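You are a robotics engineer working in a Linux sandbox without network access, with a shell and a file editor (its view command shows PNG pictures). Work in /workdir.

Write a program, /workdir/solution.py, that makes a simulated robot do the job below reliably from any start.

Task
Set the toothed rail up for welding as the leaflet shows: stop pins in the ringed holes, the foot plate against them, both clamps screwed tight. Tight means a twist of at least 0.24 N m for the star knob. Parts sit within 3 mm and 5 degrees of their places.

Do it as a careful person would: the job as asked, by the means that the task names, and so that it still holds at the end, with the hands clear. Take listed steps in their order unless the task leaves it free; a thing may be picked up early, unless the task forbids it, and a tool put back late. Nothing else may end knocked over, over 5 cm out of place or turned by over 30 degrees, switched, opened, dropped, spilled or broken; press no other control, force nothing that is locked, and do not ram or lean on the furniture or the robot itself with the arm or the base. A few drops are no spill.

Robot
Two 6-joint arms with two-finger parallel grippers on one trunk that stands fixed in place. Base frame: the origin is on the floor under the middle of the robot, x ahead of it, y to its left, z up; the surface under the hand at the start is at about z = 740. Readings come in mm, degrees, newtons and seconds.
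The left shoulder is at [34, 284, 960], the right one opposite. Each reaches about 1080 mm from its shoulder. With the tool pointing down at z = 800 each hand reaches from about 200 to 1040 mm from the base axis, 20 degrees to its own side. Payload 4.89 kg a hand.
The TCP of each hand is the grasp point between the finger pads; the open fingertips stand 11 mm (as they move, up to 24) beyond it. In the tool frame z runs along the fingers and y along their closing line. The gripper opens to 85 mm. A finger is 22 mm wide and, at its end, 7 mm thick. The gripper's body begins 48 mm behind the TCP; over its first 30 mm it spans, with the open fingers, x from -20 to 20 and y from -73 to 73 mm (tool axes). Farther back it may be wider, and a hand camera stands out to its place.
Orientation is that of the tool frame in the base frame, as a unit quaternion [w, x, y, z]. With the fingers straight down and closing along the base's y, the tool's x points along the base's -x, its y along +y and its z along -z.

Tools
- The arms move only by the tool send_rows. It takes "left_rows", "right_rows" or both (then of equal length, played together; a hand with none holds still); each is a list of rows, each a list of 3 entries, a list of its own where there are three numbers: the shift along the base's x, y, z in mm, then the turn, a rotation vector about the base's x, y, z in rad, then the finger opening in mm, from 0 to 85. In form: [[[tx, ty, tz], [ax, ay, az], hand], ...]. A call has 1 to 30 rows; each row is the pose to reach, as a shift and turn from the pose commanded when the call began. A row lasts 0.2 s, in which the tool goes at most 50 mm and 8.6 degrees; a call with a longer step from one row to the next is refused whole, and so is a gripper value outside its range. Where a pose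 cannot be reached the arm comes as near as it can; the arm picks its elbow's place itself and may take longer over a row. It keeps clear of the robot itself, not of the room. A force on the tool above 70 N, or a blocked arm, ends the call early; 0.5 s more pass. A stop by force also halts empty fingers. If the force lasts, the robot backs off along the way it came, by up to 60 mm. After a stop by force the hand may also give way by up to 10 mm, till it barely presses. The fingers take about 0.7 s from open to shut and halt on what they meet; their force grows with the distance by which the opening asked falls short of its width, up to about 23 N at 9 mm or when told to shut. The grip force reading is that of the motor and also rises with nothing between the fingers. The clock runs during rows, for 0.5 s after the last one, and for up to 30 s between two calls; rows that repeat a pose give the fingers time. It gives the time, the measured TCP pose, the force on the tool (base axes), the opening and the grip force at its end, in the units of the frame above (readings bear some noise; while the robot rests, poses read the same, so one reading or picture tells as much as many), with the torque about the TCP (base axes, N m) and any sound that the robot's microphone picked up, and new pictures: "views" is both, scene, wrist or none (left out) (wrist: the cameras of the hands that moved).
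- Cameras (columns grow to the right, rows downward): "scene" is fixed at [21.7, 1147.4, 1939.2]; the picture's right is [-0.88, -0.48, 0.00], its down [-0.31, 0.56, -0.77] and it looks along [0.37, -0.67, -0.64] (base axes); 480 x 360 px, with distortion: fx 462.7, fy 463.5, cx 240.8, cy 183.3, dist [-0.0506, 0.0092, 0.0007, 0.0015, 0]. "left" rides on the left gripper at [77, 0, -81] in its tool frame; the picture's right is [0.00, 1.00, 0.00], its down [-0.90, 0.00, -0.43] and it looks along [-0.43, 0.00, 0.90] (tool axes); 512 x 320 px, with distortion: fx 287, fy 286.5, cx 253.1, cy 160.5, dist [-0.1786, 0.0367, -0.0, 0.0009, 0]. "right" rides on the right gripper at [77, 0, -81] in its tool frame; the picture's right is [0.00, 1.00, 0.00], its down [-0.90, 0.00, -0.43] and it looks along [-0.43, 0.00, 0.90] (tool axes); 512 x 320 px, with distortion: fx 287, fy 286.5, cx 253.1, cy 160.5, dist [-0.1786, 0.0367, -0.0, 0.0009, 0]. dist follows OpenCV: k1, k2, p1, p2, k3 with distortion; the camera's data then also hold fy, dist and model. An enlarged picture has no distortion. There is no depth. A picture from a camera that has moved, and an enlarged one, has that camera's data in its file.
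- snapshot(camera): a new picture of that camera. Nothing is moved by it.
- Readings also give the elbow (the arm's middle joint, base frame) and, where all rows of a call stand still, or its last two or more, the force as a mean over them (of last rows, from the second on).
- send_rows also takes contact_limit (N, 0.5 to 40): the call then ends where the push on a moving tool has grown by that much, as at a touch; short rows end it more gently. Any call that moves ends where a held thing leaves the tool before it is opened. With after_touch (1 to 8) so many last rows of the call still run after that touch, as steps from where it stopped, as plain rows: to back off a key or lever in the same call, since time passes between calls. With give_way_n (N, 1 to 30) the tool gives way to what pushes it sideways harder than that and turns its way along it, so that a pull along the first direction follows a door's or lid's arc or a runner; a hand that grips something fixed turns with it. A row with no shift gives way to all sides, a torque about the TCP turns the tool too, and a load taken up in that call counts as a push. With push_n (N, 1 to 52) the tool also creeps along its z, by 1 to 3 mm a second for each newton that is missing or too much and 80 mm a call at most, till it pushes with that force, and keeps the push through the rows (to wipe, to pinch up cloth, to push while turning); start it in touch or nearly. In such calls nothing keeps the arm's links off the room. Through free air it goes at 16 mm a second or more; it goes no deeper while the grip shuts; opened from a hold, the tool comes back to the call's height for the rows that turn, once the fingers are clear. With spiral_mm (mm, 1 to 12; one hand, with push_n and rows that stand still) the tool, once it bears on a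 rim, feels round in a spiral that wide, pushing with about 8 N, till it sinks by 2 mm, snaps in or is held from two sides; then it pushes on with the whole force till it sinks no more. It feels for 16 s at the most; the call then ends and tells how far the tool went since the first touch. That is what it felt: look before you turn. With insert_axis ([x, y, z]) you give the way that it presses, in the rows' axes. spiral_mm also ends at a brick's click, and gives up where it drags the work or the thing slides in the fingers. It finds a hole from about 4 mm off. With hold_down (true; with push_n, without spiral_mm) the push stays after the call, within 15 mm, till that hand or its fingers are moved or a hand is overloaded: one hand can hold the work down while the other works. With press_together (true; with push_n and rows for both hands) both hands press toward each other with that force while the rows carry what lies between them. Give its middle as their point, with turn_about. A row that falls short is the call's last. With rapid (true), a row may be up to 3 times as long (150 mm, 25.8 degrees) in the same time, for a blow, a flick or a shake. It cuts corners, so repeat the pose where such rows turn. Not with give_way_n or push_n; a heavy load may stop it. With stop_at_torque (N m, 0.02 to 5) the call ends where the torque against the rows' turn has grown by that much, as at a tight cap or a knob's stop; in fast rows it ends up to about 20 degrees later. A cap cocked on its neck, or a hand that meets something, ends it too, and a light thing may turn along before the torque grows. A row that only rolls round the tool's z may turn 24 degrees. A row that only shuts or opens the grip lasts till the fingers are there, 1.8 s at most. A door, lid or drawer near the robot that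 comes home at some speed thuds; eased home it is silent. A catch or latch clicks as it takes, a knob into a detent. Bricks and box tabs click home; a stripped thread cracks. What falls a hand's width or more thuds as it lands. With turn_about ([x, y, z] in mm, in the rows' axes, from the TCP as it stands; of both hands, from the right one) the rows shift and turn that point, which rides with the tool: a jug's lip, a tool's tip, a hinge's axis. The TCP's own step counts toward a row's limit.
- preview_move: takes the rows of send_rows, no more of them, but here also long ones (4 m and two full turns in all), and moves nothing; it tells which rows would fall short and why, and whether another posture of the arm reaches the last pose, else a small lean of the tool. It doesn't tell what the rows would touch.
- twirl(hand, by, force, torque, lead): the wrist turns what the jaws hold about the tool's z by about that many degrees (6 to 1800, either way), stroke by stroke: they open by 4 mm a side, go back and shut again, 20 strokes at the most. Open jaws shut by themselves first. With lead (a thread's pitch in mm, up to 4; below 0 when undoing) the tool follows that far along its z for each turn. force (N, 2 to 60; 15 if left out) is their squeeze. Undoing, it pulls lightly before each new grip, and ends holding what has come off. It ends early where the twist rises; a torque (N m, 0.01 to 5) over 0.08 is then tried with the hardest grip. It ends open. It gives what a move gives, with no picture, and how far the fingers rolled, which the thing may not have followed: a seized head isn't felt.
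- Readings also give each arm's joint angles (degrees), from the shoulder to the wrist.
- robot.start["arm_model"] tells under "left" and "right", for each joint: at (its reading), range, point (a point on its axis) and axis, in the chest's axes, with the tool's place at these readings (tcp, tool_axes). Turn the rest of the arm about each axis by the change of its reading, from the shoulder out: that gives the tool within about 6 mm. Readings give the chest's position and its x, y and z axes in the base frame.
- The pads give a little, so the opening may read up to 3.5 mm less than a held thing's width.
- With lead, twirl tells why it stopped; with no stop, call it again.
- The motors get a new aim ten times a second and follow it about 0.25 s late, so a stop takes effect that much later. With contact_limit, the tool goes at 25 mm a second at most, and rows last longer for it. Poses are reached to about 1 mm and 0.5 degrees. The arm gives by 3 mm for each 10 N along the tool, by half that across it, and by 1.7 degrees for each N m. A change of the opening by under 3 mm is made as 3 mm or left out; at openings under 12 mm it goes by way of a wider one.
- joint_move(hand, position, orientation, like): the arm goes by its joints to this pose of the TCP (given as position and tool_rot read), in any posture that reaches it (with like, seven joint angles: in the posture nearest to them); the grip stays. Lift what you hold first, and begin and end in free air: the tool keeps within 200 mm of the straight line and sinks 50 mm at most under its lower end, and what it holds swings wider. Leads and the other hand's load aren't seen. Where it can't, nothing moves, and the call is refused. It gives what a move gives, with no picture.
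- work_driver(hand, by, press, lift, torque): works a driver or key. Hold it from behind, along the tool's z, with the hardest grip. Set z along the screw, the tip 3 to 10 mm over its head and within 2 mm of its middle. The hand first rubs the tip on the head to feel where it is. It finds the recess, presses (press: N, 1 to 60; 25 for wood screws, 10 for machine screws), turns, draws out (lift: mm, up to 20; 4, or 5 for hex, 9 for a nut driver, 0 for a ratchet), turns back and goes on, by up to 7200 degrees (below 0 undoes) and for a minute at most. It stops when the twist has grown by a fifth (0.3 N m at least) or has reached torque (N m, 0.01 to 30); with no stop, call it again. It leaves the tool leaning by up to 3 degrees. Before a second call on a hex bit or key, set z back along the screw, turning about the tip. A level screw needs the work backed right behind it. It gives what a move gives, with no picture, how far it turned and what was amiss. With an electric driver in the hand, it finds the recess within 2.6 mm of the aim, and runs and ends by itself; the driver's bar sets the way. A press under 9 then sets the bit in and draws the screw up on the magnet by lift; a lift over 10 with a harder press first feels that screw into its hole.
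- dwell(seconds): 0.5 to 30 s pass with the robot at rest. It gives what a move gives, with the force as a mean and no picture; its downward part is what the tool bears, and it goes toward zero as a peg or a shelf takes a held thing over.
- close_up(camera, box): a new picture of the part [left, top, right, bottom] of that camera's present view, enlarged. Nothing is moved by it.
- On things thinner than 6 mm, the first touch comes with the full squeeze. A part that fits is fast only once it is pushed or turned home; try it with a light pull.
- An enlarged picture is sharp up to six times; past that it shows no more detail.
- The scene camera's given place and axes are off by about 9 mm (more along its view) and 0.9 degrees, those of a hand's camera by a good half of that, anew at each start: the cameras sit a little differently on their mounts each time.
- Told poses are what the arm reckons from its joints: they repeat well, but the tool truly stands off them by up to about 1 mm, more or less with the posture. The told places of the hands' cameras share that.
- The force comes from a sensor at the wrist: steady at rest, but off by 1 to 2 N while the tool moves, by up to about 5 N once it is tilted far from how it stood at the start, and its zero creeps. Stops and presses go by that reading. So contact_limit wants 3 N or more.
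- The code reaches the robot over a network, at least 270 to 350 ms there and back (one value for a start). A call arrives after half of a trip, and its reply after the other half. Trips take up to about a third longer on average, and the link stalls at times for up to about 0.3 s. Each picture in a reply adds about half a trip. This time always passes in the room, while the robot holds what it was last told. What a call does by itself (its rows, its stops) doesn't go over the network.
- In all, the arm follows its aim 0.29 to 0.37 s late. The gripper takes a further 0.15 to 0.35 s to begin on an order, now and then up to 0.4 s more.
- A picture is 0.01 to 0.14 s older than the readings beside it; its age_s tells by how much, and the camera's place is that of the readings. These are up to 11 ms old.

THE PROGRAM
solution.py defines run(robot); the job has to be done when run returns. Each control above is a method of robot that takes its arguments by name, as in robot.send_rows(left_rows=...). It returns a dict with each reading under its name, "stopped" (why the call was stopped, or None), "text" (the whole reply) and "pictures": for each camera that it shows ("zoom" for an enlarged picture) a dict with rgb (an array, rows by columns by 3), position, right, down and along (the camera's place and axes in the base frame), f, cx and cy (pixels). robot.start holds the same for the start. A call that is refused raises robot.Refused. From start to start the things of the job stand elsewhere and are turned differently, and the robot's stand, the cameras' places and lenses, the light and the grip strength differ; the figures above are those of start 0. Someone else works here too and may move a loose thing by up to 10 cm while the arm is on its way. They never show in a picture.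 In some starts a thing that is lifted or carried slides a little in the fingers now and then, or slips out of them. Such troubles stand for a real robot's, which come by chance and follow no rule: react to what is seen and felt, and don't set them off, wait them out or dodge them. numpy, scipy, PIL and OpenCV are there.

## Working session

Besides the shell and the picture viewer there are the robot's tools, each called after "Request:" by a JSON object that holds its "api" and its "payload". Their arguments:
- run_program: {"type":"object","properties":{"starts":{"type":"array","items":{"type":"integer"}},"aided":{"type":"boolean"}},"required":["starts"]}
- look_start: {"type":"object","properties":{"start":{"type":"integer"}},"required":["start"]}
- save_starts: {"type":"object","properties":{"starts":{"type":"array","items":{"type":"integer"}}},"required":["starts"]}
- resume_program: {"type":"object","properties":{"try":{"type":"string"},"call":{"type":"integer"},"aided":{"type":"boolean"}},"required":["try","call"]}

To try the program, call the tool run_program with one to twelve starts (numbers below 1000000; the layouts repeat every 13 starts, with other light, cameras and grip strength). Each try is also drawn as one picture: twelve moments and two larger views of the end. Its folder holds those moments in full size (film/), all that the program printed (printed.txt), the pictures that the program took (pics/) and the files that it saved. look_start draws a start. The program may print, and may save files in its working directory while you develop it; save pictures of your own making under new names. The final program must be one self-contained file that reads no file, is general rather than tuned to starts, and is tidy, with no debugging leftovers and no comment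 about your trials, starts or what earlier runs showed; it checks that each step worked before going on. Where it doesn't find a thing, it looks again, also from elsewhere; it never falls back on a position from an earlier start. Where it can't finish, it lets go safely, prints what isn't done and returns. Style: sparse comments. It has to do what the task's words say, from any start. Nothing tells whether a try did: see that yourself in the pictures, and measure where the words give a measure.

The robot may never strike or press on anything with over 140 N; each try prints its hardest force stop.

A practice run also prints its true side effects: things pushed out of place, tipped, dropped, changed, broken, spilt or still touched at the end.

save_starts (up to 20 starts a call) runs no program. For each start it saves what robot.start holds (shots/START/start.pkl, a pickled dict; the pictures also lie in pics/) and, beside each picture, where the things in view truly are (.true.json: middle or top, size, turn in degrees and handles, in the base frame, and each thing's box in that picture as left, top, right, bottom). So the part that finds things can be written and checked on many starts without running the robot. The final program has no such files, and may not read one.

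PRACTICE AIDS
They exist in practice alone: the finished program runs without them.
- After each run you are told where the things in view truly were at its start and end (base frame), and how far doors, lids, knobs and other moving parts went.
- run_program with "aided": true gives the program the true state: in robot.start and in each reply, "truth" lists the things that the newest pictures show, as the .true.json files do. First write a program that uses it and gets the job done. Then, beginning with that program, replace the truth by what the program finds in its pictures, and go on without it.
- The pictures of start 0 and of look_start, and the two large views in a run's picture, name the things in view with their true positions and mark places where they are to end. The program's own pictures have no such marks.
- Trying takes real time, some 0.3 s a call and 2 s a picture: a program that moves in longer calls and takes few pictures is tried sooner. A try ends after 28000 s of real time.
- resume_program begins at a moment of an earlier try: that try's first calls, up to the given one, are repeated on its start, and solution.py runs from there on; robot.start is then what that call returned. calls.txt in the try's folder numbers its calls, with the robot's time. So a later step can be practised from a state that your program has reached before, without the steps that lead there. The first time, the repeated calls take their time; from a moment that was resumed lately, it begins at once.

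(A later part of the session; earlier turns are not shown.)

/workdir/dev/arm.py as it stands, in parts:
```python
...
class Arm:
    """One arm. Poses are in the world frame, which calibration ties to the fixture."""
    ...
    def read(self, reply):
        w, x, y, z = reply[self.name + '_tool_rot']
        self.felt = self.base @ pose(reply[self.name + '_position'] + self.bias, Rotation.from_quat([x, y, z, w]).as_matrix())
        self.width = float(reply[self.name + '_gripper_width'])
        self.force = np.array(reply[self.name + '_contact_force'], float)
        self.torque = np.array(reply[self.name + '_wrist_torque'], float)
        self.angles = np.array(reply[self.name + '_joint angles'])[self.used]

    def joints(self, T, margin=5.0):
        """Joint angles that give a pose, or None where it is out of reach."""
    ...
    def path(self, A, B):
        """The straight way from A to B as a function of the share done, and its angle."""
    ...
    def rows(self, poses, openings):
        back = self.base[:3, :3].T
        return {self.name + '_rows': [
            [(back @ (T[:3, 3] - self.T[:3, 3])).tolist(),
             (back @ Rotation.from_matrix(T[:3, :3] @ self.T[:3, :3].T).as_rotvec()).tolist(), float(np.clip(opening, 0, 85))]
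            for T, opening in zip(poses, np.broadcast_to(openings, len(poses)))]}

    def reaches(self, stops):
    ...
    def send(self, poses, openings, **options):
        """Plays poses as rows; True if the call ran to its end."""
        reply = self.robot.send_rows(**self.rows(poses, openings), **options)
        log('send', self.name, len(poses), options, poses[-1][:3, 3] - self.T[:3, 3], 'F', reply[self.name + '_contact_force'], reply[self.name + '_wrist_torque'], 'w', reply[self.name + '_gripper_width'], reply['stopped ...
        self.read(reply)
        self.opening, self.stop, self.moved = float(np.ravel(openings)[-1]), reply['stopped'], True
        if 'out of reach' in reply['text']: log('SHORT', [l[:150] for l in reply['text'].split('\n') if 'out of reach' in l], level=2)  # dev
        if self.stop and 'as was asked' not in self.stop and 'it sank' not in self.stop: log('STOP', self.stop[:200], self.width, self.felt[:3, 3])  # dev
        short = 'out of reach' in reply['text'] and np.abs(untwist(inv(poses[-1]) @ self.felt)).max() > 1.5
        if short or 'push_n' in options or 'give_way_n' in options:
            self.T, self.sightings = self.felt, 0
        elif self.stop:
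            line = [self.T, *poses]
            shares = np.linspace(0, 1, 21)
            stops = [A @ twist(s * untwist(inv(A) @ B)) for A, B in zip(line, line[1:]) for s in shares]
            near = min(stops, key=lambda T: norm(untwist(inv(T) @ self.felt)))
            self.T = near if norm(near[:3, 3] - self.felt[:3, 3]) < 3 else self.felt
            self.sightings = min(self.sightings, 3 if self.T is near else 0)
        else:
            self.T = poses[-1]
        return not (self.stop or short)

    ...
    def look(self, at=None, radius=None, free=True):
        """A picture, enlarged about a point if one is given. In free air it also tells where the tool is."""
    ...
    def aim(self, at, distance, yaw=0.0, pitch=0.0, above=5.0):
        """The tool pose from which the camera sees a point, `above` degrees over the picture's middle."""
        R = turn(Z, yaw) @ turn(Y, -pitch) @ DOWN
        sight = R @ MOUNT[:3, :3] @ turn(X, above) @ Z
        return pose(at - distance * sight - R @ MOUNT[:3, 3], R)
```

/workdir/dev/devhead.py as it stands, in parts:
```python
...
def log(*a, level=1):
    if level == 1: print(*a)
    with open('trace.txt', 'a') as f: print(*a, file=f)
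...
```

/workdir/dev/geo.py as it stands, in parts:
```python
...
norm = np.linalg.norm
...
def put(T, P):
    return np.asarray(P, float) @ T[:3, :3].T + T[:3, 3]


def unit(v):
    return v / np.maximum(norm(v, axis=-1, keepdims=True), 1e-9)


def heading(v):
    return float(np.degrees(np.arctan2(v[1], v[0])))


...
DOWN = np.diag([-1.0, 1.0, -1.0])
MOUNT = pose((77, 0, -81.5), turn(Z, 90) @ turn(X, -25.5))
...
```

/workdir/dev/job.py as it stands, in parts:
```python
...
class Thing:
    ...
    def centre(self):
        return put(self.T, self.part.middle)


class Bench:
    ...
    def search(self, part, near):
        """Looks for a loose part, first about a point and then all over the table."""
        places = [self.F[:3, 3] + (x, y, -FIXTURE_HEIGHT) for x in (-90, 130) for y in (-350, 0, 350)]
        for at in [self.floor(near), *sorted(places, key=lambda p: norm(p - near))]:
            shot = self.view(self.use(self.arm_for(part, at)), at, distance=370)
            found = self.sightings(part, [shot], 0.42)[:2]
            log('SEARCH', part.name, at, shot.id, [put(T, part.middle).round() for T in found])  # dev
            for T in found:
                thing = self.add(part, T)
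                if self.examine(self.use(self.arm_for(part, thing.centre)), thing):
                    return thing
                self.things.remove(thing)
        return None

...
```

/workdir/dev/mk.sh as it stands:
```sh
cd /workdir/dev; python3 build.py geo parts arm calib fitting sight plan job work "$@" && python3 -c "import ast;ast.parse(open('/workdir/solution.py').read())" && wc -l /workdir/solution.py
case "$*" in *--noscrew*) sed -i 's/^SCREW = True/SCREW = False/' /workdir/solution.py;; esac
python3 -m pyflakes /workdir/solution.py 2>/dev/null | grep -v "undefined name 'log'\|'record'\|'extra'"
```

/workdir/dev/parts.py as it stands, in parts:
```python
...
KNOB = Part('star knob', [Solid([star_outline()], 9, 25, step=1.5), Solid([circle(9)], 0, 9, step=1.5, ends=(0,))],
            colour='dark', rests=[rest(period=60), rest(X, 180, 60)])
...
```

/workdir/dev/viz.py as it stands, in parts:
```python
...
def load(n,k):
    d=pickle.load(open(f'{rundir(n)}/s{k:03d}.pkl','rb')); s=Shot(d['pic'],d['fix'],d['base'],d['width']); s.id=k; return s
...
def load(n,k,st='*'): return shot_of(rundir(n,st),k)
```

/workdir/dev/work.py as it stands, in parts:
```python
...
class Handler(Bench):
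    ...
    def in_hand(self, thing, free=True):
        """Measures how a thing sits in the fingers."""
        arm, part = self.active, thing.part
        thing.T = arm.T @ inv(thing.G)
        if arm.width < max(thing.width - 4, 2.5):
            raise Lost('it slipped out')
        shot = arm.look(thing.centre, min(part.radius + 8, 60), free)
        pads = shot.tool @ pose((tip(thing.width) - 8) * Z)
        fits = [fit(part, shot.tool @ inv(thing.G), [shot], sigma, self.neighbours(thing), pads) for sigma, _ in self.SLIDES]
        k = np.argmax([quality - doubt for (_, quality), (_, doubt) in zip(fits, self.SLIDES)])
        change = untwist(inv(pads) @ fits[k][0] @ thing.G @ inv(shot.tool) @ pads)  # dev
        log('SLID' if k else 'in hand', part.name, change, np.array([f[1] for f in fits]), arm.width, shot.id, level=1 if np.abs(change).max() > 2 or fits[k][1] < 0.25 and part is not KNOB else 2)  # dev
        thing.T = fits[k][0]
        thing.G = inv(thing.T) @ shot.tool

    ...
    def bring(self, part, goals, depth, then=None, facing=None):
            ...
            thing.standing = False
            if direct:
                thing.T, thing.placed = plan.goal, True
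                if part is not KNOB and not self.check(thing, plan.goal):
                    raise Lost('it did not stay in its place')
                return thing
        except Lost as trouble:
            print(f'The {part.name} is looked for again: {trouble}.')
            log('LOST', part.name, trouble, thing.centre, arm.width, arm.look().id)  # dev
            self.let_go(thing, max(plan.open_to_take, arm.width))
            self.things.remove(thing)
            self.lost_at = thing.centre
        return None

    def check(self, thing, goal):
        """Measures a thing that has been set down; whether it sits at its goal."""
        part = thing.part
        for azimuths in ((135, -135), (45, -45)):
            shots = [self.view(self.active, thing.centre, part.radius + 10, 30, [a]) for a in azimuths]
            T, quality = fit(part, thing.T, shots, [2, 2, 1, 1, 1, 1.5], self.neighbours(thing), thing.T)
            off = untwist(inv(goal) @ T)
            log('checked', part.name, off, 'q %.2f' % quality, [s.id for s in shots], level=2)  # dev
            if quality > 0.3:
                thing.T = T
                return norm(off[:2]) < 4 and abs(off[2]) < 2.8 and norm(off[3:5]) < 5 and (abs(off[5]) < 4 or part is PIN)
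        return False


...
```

Request:
{"api": "run_program", "payload": {"starts": [26,31,32], "aided": true}}

```text
start 26: the program ran to its end; ended at 1654 s after 1379 calls; force stops 0; side effects: none; picture: runs/016_start26/film.png
truly, at the start (base frame, mm): stop pin middle [904.0, -169.0, 752.0], turned -58.0 degrees; stop pin middle [877.0, -308.0, 752.0], turned -109.0 degrees; stop pin middle [988.0, -354.0, 759.0], turned -92.0 degrees; slotted foot plate middle [631.0, 235.0, 756.0], turned -84.0 degrees; toothed plate middle [778.0, 235.0, 776.0], turned -95.0 degrees; notched rib middle [721.0, 320.0, 767.0], turned -95.0 degrees; notched rib middle [714.0, 239.0, 767.0], turned -95.0 degrees; round-topped end plate middle [707.0, 157.0, 781.0], turned -95.0 degrees; strap clamp middle [590.0, -102.0, 747.0], turned -83.0 degrees; strap clamp middle [686.0, -359.0, 750.0], turned -92.0 degrees; star knob middle [579.0, -204.0, 752.0], turned 53.0 degrees; star knob middle [654.0, -305.0, 752.0], turned -37.0 degrees; plate rest middle [631.0, 238.0, 746.0], turned -84.0 degrees; batten middle [708.0, -330.0, 744.0], turned -92.0 degrees; plate holder middle [746.0, 236.0, 751.0], turned -95.0 degrees; pin block middle [814.0, -266.0, 751.0], turned -111.0 degrees
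truly, at the end (base frame, mm): stop pin middle [768.0, -55.0, 782.0], turned 105.0 degrees; stop pin middle [768.0, 45.0, 782.0], turned 42.0 degrees; stop pin middle [718.0, 95.0, 782.0], turned -90.0 degrees; slotted foot plate middle [731.0, -17.0, 781.0], turned -90.0 degrees; toothed plate middle [731.0, -10.0, 808.0], turned -90.0 degrees; notched rib middle [731.0, -40.0, 806.0], turned -180.0 degrees; notched rib middle [731.0, 30.0, 806.0], turned -180.0 degrees; round-topped end plate middle [732.0, -107.0, 813.0], turned -180.0 degrees; strap clamp middle [689.0, 69.0, 787.0], turned -90.0 degrees; strap clamp middle [688.0, -80.0, 787.0], turned -90.0 degrees; star knob middle [688.0, 70.0, 809.0], turned 20.0 degrees; star knob middle [688.0, -80.0, 809.0], turned -51.0 degrees; plate rest middle [631.0, 238.0, 746.0], turned -84.0 degrees; batten middle [708.0, -330.0, 744.0], turned -92.0 degrees
STOP stopped in row 3 (right hand): the torque grew by the amount asked; the commanded pose is now the measured one 34.8 [689.22  69.85 832.86]
twists [0.12 0.18 0.2  0.25 0.31 0.38 0.31 0.22 0.32 0.41 0.47] 33.6
twists [0.12 0.47 0.48] 33.6
tight after 35
STOP stopped in row 2 (right hand): the torque grew by the amount asked; the commanded pose is now the measured one 34.8 [688.87 -80.05 832.99]
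twists [0.13 0.16 0.22 0.29 0.34 0.26 0.42 0.38 0.35 0.3  0.14 0.45 0.49] 33.6
twists [0.14 0.49 0.49] 33.6
tight after 35

start 31: the program ran to its end; ended at 1458 s after 1347 calls; force stops 0; side effects: none; picture: runs/016_start31/film.png
truly, at the start (base frame, mm): stop pin middle [890.0, -62.0, 759.0], turned 108.0 degrees; stop pin middle [996.0, -117.0, 759.0], turned -94.0 degrees; stop pin middle [682.0, -307.0, 759.0], turned 62.0 degrees; slotted foot plate middle [617.0, 324.0, 756.0], turned -98.0 degrees; toothed plate middle [840.0, 350.0, 776.0], turned -62.0 degrees; notched rib middle [747.0, 392.0, 767.0], turned -62.0 degrees; notched rib middle [784.0, 319.0, 767.0], turned -62.0 degrees; round-topped end plate middle [822.0, 246.0, 781.0], turned -62.0 degrees; strap clamp middle [734.0, -112.0, 750.0], turned -103.0 degrees; strap clamp middle [721.0, -170.0, 750.0], turned -103.0 degrees; star knob middle [870.0, -363.0, 752.0], turned 49.0 degrees; star knob middle [671.0, -221.0, 752.0], turned 93.0 degrees; batten middle [748.0, -146.0, 744.0], turned -103.0 degrees; pin block middle [838.0, -220.0, 751.0], turned -90.0 degrees; plate rest middle [617.0, 326.0, 746.0], turned -98.0 degrees; plate holder middle [813.0, 334.0, 751.0], turned -62.0 degrees
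truly, at the end (base frame, mm): stop pin middle [718.0, 195.0, 782.0], turned 111.0 degrees; stop pin middle [768.0, 145.0, 782.0], turned -123.0 degrees; stop pin middle [768.0, 45.0, 782.0], turned 61.0 degrees; slotted foot plate middle [731.0, 83.0, 781.0], turned -90.0 degrees; toothed plate middle [731.0, 89.0, 808.0], turned -90.0 degrees; notched rib middle [732.0, 60.0, 806.0], turned -179.0 degrees; notched rib middle [731.0, 130.0, 806.0], turned -180.0 degrees; round-topped end plate middle [731.0, -7.0, 813.0], turned 180.0 degrees; strap clamp middle [689.0, 170.0, 787.0], turned -90.0 degrees; strap clamp middle [689.0, 19.0, 787.0], turned -90.0 degrees; star knob middle [688.0, 20.0, 809.0], turned 14.0 degrees; star knob middle [688.0, 170.0, 809.0], turned 72.0 degrees; plate rest middle [617.0, 326.0, 746.0], turned -98.0 degrees
SLID toothed plate [ 0.03  0.09  2.76  0.03 -1.63  0.11] [0.46 0.57 0.6 ] 4.7 65
SLID rib [ 0.03 -0.08  2.93  0.01  1.64 -0.04] [0.22 0.68 0.62] 48.0 83
SLID rib [-0.05 -0.02 -0.35  0.   -2.63 -0.02] [0.54 0.75 0.76] 48.0 84
seat rib 3 [ 0.06  0.29  0.3  -0.1  -0.2  -0.15]
seat rib 3 [ 0.12  0.07  0.04 -0.24  0.05  0.13]
STOP stopped in row 5 (right hand): the torque grew by the amount asked; the commanded pose is now the measured one 34.7 [687.54 167.66 832.82]
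twists [0.14 0.22 0.26 0.33 0.31 0.28 0.23 0.19 0.12 0.38 0.38 0.42 0.42] 34.1
twists [0.13 0.44 0.45] 34.1
tight after 34
STOP stopped in row 5 (right hand): the torque grew by the amount asked; the commanded pose is now the measured one 34.7 [688.09  17.46 832.91]
twists [0.14 0.16 0.21 0.26 0.26 0.2  0.16 0.11 0.34 0.35 0.41 0.41] 34.1
twists [0.13 0.39 0.42] 34.1
tight after 34

start 32: the program ran to its end; ended at 698 s after 692 calls; force stops 0; side effects: none; picture: runs/016_start32/film.png
truly, at the start (base frame, mm): stop pin middle [668.0, -197.0, 759.0], turned 102.0 degrees; stop pin middle [742.0, -231.0, 759.0], turned -15.0 degrees; stop pin middle [754.0, -359.0, 759.0], turned 75.0 degrees; slotted foot plate middle [504.0, 185.0, 756.0], turned -126.0 degrees; toothed plate middle [695.0, 246.0, 776.0], turned -89.0 degrees; notched rib middle [630.0, 326.0, 767.0], turned -89.0 degrees; notched rib middle [631.0, 244.0, 767.0], turned -89.0 degrees; round-topped end plate middle [631.0, 162.0, 781.0], turned -89.0 degrees; strap clamp middle [425.0, -288.0, 747.0], turned 30.0 degrees; strap clamp middle [573.0, -332.0, 750.0], turned -56.0 degrees; star knob middle [547.0, -405.0, 752.0], turned 140.0 degrees; star knob middle [617.0, -429.0, 752.0], turned -158.0 degrees; plate rest middle [506.0, 187.0, 746.0], turned -126.0 degrees; plate holder middle [663.0, 245.0, 751.0], turned -89.0 degrees; batten middle [574.0, -295.0, 744.0], turned -56.0 degrees; pin block middle [688.0, -320.0, 751.0], turned -90.0 degrees
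truly, at the end (base frame, mm): stop pin middle [568.0, 95.0, 782.0], turned -55.0 degrees; stop pin middle [618.0, 45.0, 782.0], turned -15.0 degrees; stop pin middle [618.0, -55.0, 782.0], turned 77.0 degrees; slotted foot plate middle [582.0, -16.0, 781.0], turned -90.0 degrees; toothed plate middle [582.0, -10.0, 808.0], turned -90.0 degrees; notched rib middle [630.0, 326.0, 767.0], turned -89.0 degrees; notched rib middle [631.0, 244.0, 767.0], turned -89.0 degrees; round-topped end plate middle [631.0, 178.0, 782.0], turned -90.0 degrees; strap clamp middle [425.0, -288.0, 747.0], turned 30.0 degrees; strap clamp middle [573.0, -332.0, 750.0], turned -56.0 degrees; star knob middle [547.0, -405.0, 752.0], turned 140.0 degrees; star knob middle [617.0, -429.0, 752.0], turned -158.0 degrees; batten middle [574.0, -295.0, 744.0], turned -56.0 degrees; pin block middle [688.0, -320.0, 751.0], turned -90.0 degrees; plate rest middle [506.0, 187.0, 746.0], turned -126.0 degrees; plate holder middle [663.0, 245.0, 751.0], turned -89.0 degrees
The stop pin is looked for again: it has been moved.
LOST stop pin it has been moved [ 669.3  -196.36  758.42] 36.0 25
SEARCH stop pin [ 669.3  -196.36  739.73] 26 [array([ 766., -195.,  752.]), array([574.,  85., 788.])]
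SLID stop pin [-0.05 -0.31  0.12  0.    2.76 -0.09] [0.47 0.66 0.6 ] 23.4 31
STOP stopped in row 21 (right hand): the held thing left the tool; the commanded pose is now the measured one 0.0 [ 780.79 -491.2   812.34]
The stop pin is looked for again: it slipped out.
LOST stop pin it slipped out [ 789.76 -485.7   793.7 ] 0.0 32
SEARCH stop pin [ 789.76 -485.7   739.73] 33 [array([ 721., -560.,  752.])]
SLID stop pin [ 0.   -0.02 -0.92  0.    2.81 -0.01] [0.25 0.76 0.78] 23.4 41
SLID stop pin [ 0.09  0.06  2.19 -0.01 -0.4   0.  ] [0.25 0.77 0.77] 23.4 58
STOP stopped in row 6 (left hand): the held thing left the tool; the commanded pose is now the measured one 0.0 [633.93 163.09 840.48]
The end plate is looked for again: it slipped out.
LOST end plate it slipped out [633.68 163.66 820.7 ] 0.0 86
SEARCH end plate [633.68 163.66 739.73] 91 []
SEARCH end plate [723.18 320.65 739.73] 92 []
SEARCH end plate [503.18 320.65 739.73] 93 []
SEARCH end plate [723.18 -29.35 739.73] 94 []
SEARCH end plate [503.18 -29.35 739.73] 95 []
SEARCH end plate [ 723.18 -379.35  739.73] 96 []
SEARCH end plate [ 503.18 -379.35  739.73] 97 []
SEARCH end plate [ 581.85 -105.74  776.33] 98 []
SEARCH end plate [503.18 -29.35 739.73] 99 []
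SEARCH end plate [723.18 -29.35 739.73] 100 []
SEARCH end plate [ 503.18 -379.35  739.73] 101 []
SEARCH end plate [ 723.18 -379.35  739.73] 102 []
SEARCH end plate [503.18 320.65 739.73] 103 []
SEARCH end plate [723.18 320.65 739.73] 104 []
Stopped: no loose end plate was found. Not done: the end plate, rib 1, rib 2, the foot plate against the pins, clamp 1, clamp 2, the foot plate against the pins, star knob 1, star knob 2
```

```bash
cd /workdir; for s in 26 32; do awk '{print $4}' runs/016_start$s/calls.txt | sort | uniq -c | tr '\n' ' '; echo; done; grep -n "LOST end" -B 14 -A 24 runs/016_start32/trace.txt | cut -c1-200 | grep -v "^[0-9]*-shot"; grep -n "LOST stop" -B 12 runs/016_start32/trace.txt | cut -c1-200 | grep -v "^[0-9]*-shot"
```

```text
    125 close_up     776 preview_move     457 send_rows      21 snapshot 
     64 close_up     416 preview_move     172 send_rows      40 snapshot 
617-checked foot plate [-0.18  0.03 -0.43 -0.67  0.05  0.02] q 0.77 [82, 83]
618-gap -0.18 [-13.57 -11.69   1.41  -0.54  -0.01   0.12]
619-plan end plate True 0.7 [  0.     0.    47.61 127.28 127.28   0.  ] (60, 60)
620-send left 18 {} [ 33.53 148.95 -87.96] F [-0.1, 0.2, -1.2] [-0.04, -0.04, 0.02] w 60.5  {}
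621-send left 3 {'contact_limit': 8} [  0.     0.   -10.31] F [0.4, 0.0, -0.5] [-0.02, 0.03, 0.02] w 60.5  {}
623-take end plate off [-0.32  0.87  0.   -0.    0.   -0.31] q 0.55 84
624-send left 4 {'contact_limit': 5} [ -0.42   0.86 -14.99] F [0.5, -0.1, -1.0] [0.0, 0.04, 0.02] w 60.5  {}
625-send left 6 {'contact_limit': 5} [  0.   0. -20.] F [-0.1, 0.2, -0.4] [-0.03, -0.03, 0.02] w 60.5  {}
626-send left 2 {} [0. 0. 0.] F [0.4, -0.1, 1.9] [0.01, 0.11, 0.03] w 47.9  {}
628-send left 6 {} [ 0.  0. 30.] F [-0.2, 1.2, 15.7] [0.01, 0.05, 0.0] w 0.0 stopped in row 6 (left hand): the held thing left the tool; the commanded pose is now the measured one {'stopped in row 6 (
629-STOP stopped in row 6 (left hand): the held thing left the tool; the commanded pose is now the measured one 0.0 [633.93 163.09 840.48]
631:LOST end plate it slipped out [633.68 163.66 820.7 ] 0.0 86
632-send left 2 {} [0. 0. 0.] F [0.2, 0.2, -0.8] [-0.04, 0.02, 0.02] w 59.5  {}
633-send left 6 {} [ 0.  0. 40.] F [0.1, 0.1, -0.5] [-0.03, -0.01, 0.0] w 59.5  {}
634-send left 17 {} [ -34.96 -208.38   52.63] F [0.7, 0.3, -0.8] [-0.06, 0.1, 0.03] w 85.0  {}
636-preview left hand would fall short: row 3, 4 (row 3: joint 6 at its end (1 is at the shoulder); short by 7.0 mm and 152.0 degrees; another posture of the arm reaches the last pose)
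637-preview left hand would fall short: row 3, 4 (row 3: joint 6 at its end (1 is at the shoulder); short by 8.0 mm and 151.0 degrees; another posture of the arm reaches the last pose)
638-preview left hand would fall short: row 3, 4 (row 3: joint 6 at its end (1 is at the shoulder); short by 5.0 mm and 129.0 degrees; another posture of the arm reaches the last pose)
639-preview left hand would fall short: row 3, 4 (row 3: joint 6 at its end (1 is at the shoulder); short by 6.0 mm and 128.0 degrees; another posture of the arm reaches the last pose)
640-preview left hand would fall short: row 3, 4 (row 3: joint 6 at its end (1 is at the shoulder); short by 6.0 mm and 152.0 degrees; another posture of the arm reaches the last pose)
641-preview left hand would fall short: row 3, 4 (row 3: joint 6 at its end (1 is at the shoulder); short by 6.0 mm and 150.0 degrees; another posture of the arm reaches the last pose)
642-preview left hand would fall short: row 3, 4 (row 3: joint 6 at its end (1 is at the shoulder); short by 4.0 mm and 129.0 degrees; another posture of the arm reaches the last pose)
643-preview left hand would fall short: row 3, 4 (row 3: joint 6 at its end (1 is at the shoulder); short by 5.0 mm and 128.0 degrees; another posture of the arm reaches the last pose)
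644-preview left hand would fall short: row 3, 4 (row 3: joint 6 at its end (1 is at the shoulder); short by 10.0 mm and 149.0 degrees; another posture of the arm reaches the last pose)
645-preview left hand would fall short: row 3, 4 (row 3: joint 6 at its end (1 is at the shoulder); short by 6.0 mm and 127.0 degrees; another posture of the arm reaches the last pose)
646-preview left hand would fall short: row 3, 4 (row 3: joint 6 at its end (1 is at the shoulder); short by 8.0 mm and 148.0 degrees; another posture of the arm reaches the last pose)
647-preview left hand would fall short: row 3, 4 (row 3: joint 6 at its end (1 is at the shoulder); short by 3.0 mm and 130.0 degrees; another posture of the arm reaches the last pose)
648-preview left hand would fall short: row 3, 4 (row 3: joint 6 at its end (1 is at the shoulder); short by 4.0 mm and 130.0 degrees; another posture of the arm reaches the last pose)
649-preview left hand would fall short: row 3, 4 (row 3: joint 6 at its end (1 is at the shoulder); short by 11.0 mm and 151.0 degrees; another posture of the arm reaches the last pose)
650-preview left hand would fall short: row 3, 4 (row 3: joint 6 at its end (1 is at the shoulder); short by 5.0 mm and 127.0 degrees; another posture of the arm reaches the last pose)
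651-preview left hand would fall short: row 3, 4 (row 3: joint 6 at its end (1 is at the shoulder); short by 12.0 mm and 149.0 degrees; another posture of the arm reaches the last pose)
652-preview left hand would fall short: row 3, 4 (row 3: joint 6 at its end (1 is at the shoulder); short by 8.0 mm and 128.0 degrees; another posture of the arm reaches the last pose)
653-preview left hand would fall short: row 3, 4 (row 3: joint 6 at its end (1 is at the shoulder); short by 9.0 mm and 127.0 degrees; another posture of the arm reaches the last pose)
654-preview left hand would fall short: row 3, 4 (row 3: joint 6 at its end (1 is at the shoulder); short by 11.0 mm and 151.0 degrees; another posture of the arm reaches the last pose)
655-preview left hand would fall short: row 3, 4 (row 3: joint 6 at its end (1 is at the shoulder); short by 12.0 mm and 148.0 degrees; another posture of the arm reaches the last pose)
66-seen star knob [ 623.13 -430.95  752.23]
67-send right 11 {} [ 181.89  161.41 -150.54] F [-0.4, 0.7, 0.3] [-0.11, -0.06, 0.02] w 85.0  {}
69-send right 6 {} [-113.08    1.61  -20.19] F [1.0, 0.2, -1.4] [-0.03, 0.05, 0.03] w 85.0  {}
71-examined stop pin [ 669.3  -196.36  753.52    0.     -0.06    0.92] [1.7  0.76 0.95 0.26 0.59 0.14 0.56 0.14] [22, 23]
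72-plan stop pin True 0.5 [  0.     0.    28.33 127.28 127.28   0.  ] (36, 36)
73-send right 14 {} [ 57.9   -0.08 -48.92] F [-0.3, 0.3, -0.6] [-0.06, -0.05, 0.02] w 36.0  {}
74-send right 1 {'contact_limit': 8} [ 0.    0.   -2.99] F [0.1, 0.7, -0.3] [-0.12, 0.02, 0.01] w 36.0  {}
76-take stop pin off [ 0.05  0.22 -0.   -0.    0.    0.  ] q 0.05 24
78:LOST stop pin it has been moved [ 669.3  -196.36  758.42] 36.0 25
--
93-take stop pin off [ 0.12 -0.2  -0.    0.    0.   -0.06] q 0.51 29
94-send right 3 {'contact_limit': 5} [  0.12  -0.14 -14.98] F [-0.2, 0.5, 0.0] [-0.09, -0.04, 0.02] w 36.0  {}
95-send right 6 {'contact_limit': 5} [  0.   0. -20.] F [0.4, 1.0, 0.0] [-0.16, 0.06, 0.02] w 36.0  {}
96-send right 2 {} [0. 0. 0.] F [0.1, 0.8, 0.2] [-0.12, 0.03, 0.02] w 23.4  {}
98-send right 6 {} [ 0.  0. 30.] F [-0.1, 0.5, -1.9] [-0.07, -0.03, 0.0] w 23.4  {}
100-SLID stop pin [-0.05 -0.31  0.12  0.    2.76 -0.09] [0.47 0.66 0.6 ] 23.4 31
101-send right 1 {} [ 0.    0.   13.14] F [-0.1, 0.7, -1.8] [-0.11, -0.03, 0.0] w 23.4  {}
102-send right 21 {} [   4.06 -300.79   -0.35] F [-0.2, 0.7, -0.5] [-0.12, 0.0, 0.01] w 0.0 stopped in row 21 (right hand): the held thing left the tool; the commanded pose is now the measured one {'s
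103-STOP stopped in row 21 (right hand): the held thing left the tool; the commanded pose is now the measured one 0.0 [ 780.79 -491.2   812.34]
105:LOST stop pin it slipped out [ 789.76 -485.7   793.7 ] 0.0 32
```

View /workdir/runs/016_start32/film.png

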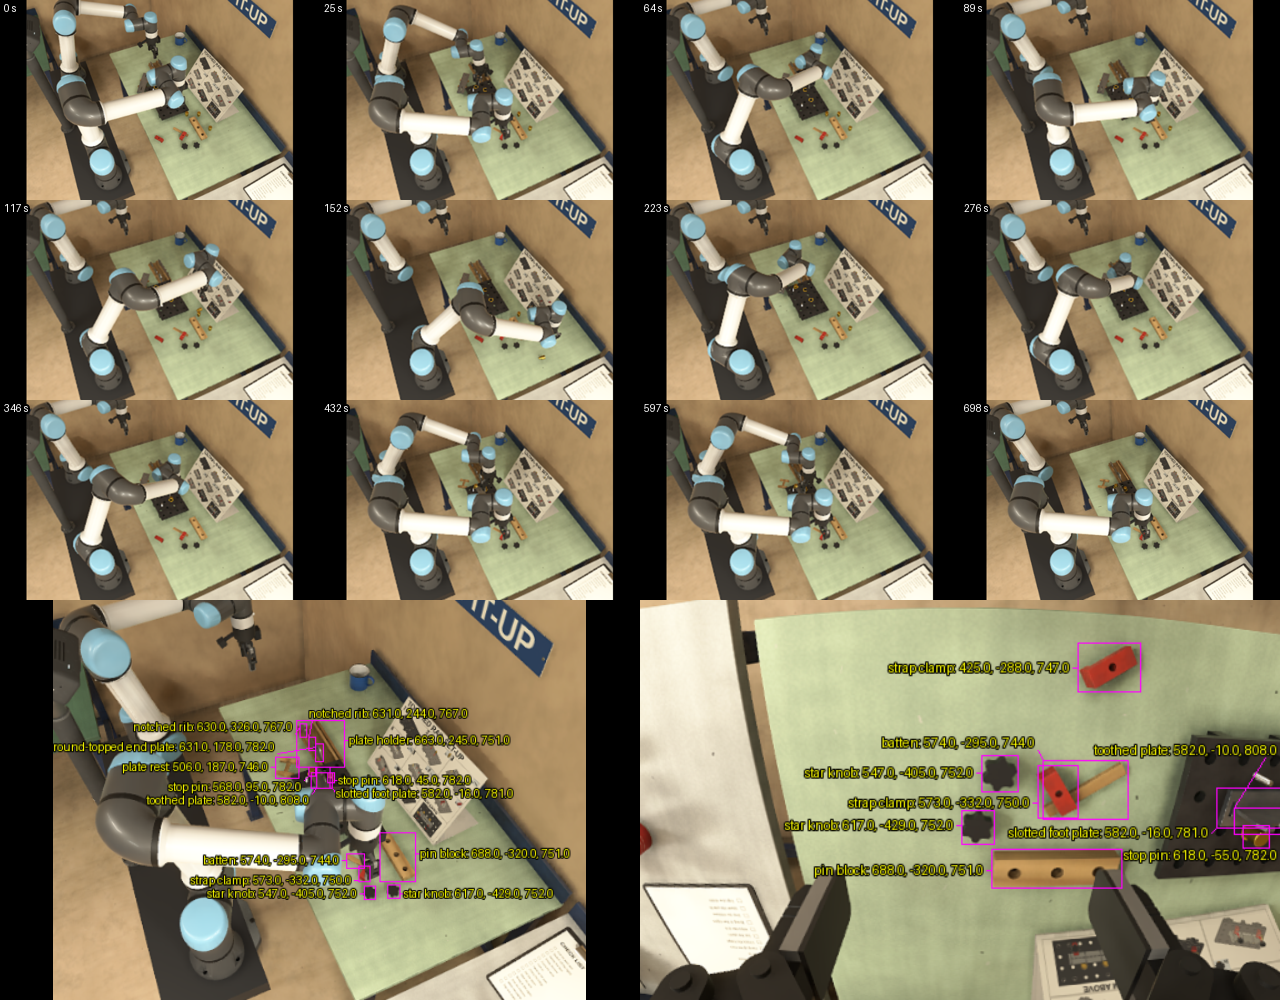

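```bash
cd /workdir; python3 - <<'E'
import pickle,glob
s=pickle.load(open(sorted(glob.glob('/workdir/shots/*/start.pkl'))[0],'rb'))
m=s['arm_model']['left']
print(m['at'],m['range'],m['axis'])
E
grep -c "^preview" runs/016_start*/trace.txt; grep "^preview" runs/016_start26/trace.txt | sed 's/short by.*//' | sort | uniq -c | sort -rn | head; grep -n -m1 "^preview" -B 8 -A2 runs/016_start26/trace.txt | cut -c1-190
```

```text
[10.68, 1.06, 0.0, 93.48, 94.59, 90.01, 10.71] [[-170.0, 170.0], [-95.0, 112.0], [0.0, 0.0], [2.0, 164.0], [-66.0, 273.0], [-170.0, 170.0], [-175.0, 175.0]] [[0.0, 0.0, -1.0], [0.1854, 0.9827, 0.0], [0.0, 0.0, 0.0], [0.1854, 0.9827, 0.0], [-0.1854, -0.9827, 0.0], [0.9827, -0.1854, 0.0007], [-0.0008, 0.0, 1.0]]
runs/016_start26/trace.txt:722
runs/016_start31/trace.txt:714
runs/016_start32/trace.txt:368
    295 preview left hand would fall short: row 4 (row 4: joint 6 at its end (1 is at the shoulder); 
    127 preview left hand would fall short: row 3, 4 (row 3: joint 6 at its end (1 is at the shoulder); 
    126 preview right hand would fall short: row 4 (row 4: joint 6 at its end (1 is at the shoulder); 
     66 preview left hand would fall short: row 3 (row 3: joint 6 at its end (1 is at the shoulder); 
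     61 preview right hand would fall short: row 3 (row 3: joint 6 at its end (1 is at the shoulder); 
     30 preview right hand would fall short: row 3, 4 (row 3: joint 6 at its end (1 is at the shoulder); 
      5 preview right hand would fall short: row 4 (row 4: joint 3 at its end (1 is at the shoulder); 
      4 preview left hand would fall short: row 3, 4 (row 3: joint 3, 6 at its end (1 is at the shoulder); 
      3 preview left hand would fall short: row 4 (row 4: joint 3, 6 at its end (1 is at the shoulder); 
      3 preview left hand would fall short: row 3, 4 (row 3: joint 3 at its end (1 is at the shoulder); 
148-send right 10 {'contact_limit': 4} [  0.   0. -19.] F [-0.4, 0.2, 0.6] [-0.05, -0.1, 0.01] w 24.1 stopped in row 10 (right hand): the force on the tool changed by as much as was asked; t
149-shot 42 right
150-in hand stop pin [-0.05 -0.04 -0.    0.   -0.18 -0.  ] [0.72 0.77 0.86] 24.1 42
151-seat stop pin 0 [ 0.26  0.04  0.36 -0.18 -0.17  0.14]
152-send right 2 {} [0. 0. 0.] F [-0.5, 0.3, 0.3] [-0.07, -0.09, 0.01] w 35.7  {}
153-send right 6 {} [ 0.  0. 40.] F [-0.4, 0.3, 0.2] [-0.07, -0.08, -0.02] w 35.7  {}
154-send right 18 {} [  9.41 -11.26  43.81] F [0.0, 0.6, -1.0] [-0.1, -0.01, 0.0] w 85.3  {}
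155-shot 43 right
156:preview right hand would fall short: row 3, 4 (row 3: joint 6 at its end (1 is at the shoulder); short by 1.0 mm and 96.0 degrees; another posture of the arm reaches the last pose)
157-preview right hand would fall short: row 3, 4 (row 3: joint 6 at its end (1 is at the shoulder); short by 2.0 mm and 96.0 degrees; another posture of the arm reaches the last pose)
158-preview right hand would fall short: row 3, 4 (row 3: joint 6 at its end (1 is at the shoulder); short by 2.0 mm and 97.0 degrees; another posture of the arm reaches the last pose)
```

```bash
cd /workdir/dev; cat > /tmp/q.py <<'E'
import sys; sys.path.insert(0,'/workdir/dev')
from viz import *
from work import *
import glob,pickle
class R: start=pickle.load(open(sorted(glob.glob('/workdir/shots/*/start.pkl'))[0],'rb'))
arm=Arm(R,'right')
for k in (42,43,44,45):
    s=load(16,k,26); T=s.tool
    print(k,T[:3,3],np.degrees(Rotation.from_matrix(T[:3,:3]@DOWN.T).as_rotvec()),arm.joints(T), heading(s.T[:,2]))
A=load(16,43,26).tool
at=np.array([718,95,782.])
for yaw in (-60,-30,0,30,60,90):
    T=arm.aim(at,210,yaw,0,12); print(yaw,arm.joints(T),arm.path(A,T)[1],heading(unit(at-put(T,MOUNT[:3,3]))))
E
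python3 /tmp/q.py
```

```text
42 [716.53  95.18 805.07] [-0.36 -9.78  0.04] [ 30.39  54.19  63.04 125.52  95.24  30.  ] -0.28484508497576005
43 [725.13  83.74 888.89] [ -0.12   0.01 120.06] [ 27.9   53.21  49.12 102.37  90.09 -92.13] 120.28641168239817
44 [765.03  68.14 894.44] [  3.2   11.78 -30.  ] [22.93 63.   28.32 84.04 80.36 52.46] -29.417315578137345
45 [ 843.37 -489.73  882.96] [ 0.19 12.02  0.  ] [-14.08  53.71  46.8   88.8   92.72 -13.77] 1.336871887327726
-60 [ 26.85  52.25  48.54 100.8   90.    86.88] 180.05984249380975 -59.99999999999993
-30 [27.16 54.91 43.53 98.45 90.   57.19] 150.05984762670363 -29.999999999999947
0 [27.89 57.21 39.16 96.38 90.   27.91] 120.05985532476475 1.6608801081533132e-14
30 [28.83 58.38 36.9  95.3  90.   -1.14] 90.0598681514545 29.99999999999998
60 [ 29.77  58.    37.63  95.65  90.   -30.2 ] 60.05989379204138 60.00000000000006
90 [ 30.47  56.23  41.03  97.27  90.   -59.5 ] 30.059970611516125 90.0
```

```bash
cd /workdir/dev; python3 - <<'E'
def sub(f,a,b,n=1):
    s=open(f).read(); assert a in s,(f,a); open(f,'w').write(s.replace(a,b,n))
sub('arm.py','''        back = self.base[:3, :3].T
        return {self.name + '_rows': [
            [(back @ (T[:3, 3] - self.T[:3, 3])).tolist(),
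             (back @ Rotation.from_matrix(T[:3, :3] @ self.T[:3, :3].T).as_rotvec()).tolist(), float(np.clip(opening, 0, 85))]
            for T, opening in zip(poses, np.broadcast_to(openings, len(poses)))]}
''','''        back, rows, last = self.base[:3, :3].T, [], np.zeros(3)
        for T, opening in zip(poses, np.broadcast_to(openings, len(poses))):
            v = back @ Rotation.from_matrix(T[:3, :3] @ self.T[:3, :3].T).as_rotvec()
            last = min(v, v - 2 * np.pi * unit(v), key=lambda w: norm(w - last))
            rows.append([(back @ (T[:3, 3] - self.T[:3, 3])).tolist(), last.tolist(), float(np.clip(opening, 0, 85))])
        return {self.name + '_rows': rows}
''')
sub('arm.py',"'as was asked' not in self.stop and 'it sank' not in self.stop: log('STOP', self.stop[:200], self.width, self.felt[:3, 3])","'asked' not in self.stop and 'it sank' not in self.stop: log('STOP', self.stop[:64], self.width, self.felt[:3, 3].round(), self.force, level=2 if 'held' in self.stop else 1)")
sub('work.py',"((135, -135), (45, -45))","((45, -45), (100, -100))")
sub('work.py',"level=1 if np.abs(change).max() > 2 or fits[k][1] < 0.25 and part is not KNOB else 2","level=1 if np.abs(change).max() > 5 or fits[k][1] < 0.25 and part is not KNOB else 2")
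sub('work.py',"""            log('LOST', part.name, trouble, thing.centre, arm.width, arm.look().id)  # dev""","""            log('  LOST', thing.centre.round(), 'from', put(origin, part.middle).round(), arm.look().id)  # dev""")
sub('job.py',"""            log('SEARCH', part.name, at, shot.id, [put(T, part.middle).round() for T in found])  # dev""","""            log('  search', at.round(), shot.id, [put(T, part.middle).round() for T in found], level=1 if found else 2)  # dev""")
E
sh mk.sh --noscrew
```

```text
1480 /workdir/solution.py
```

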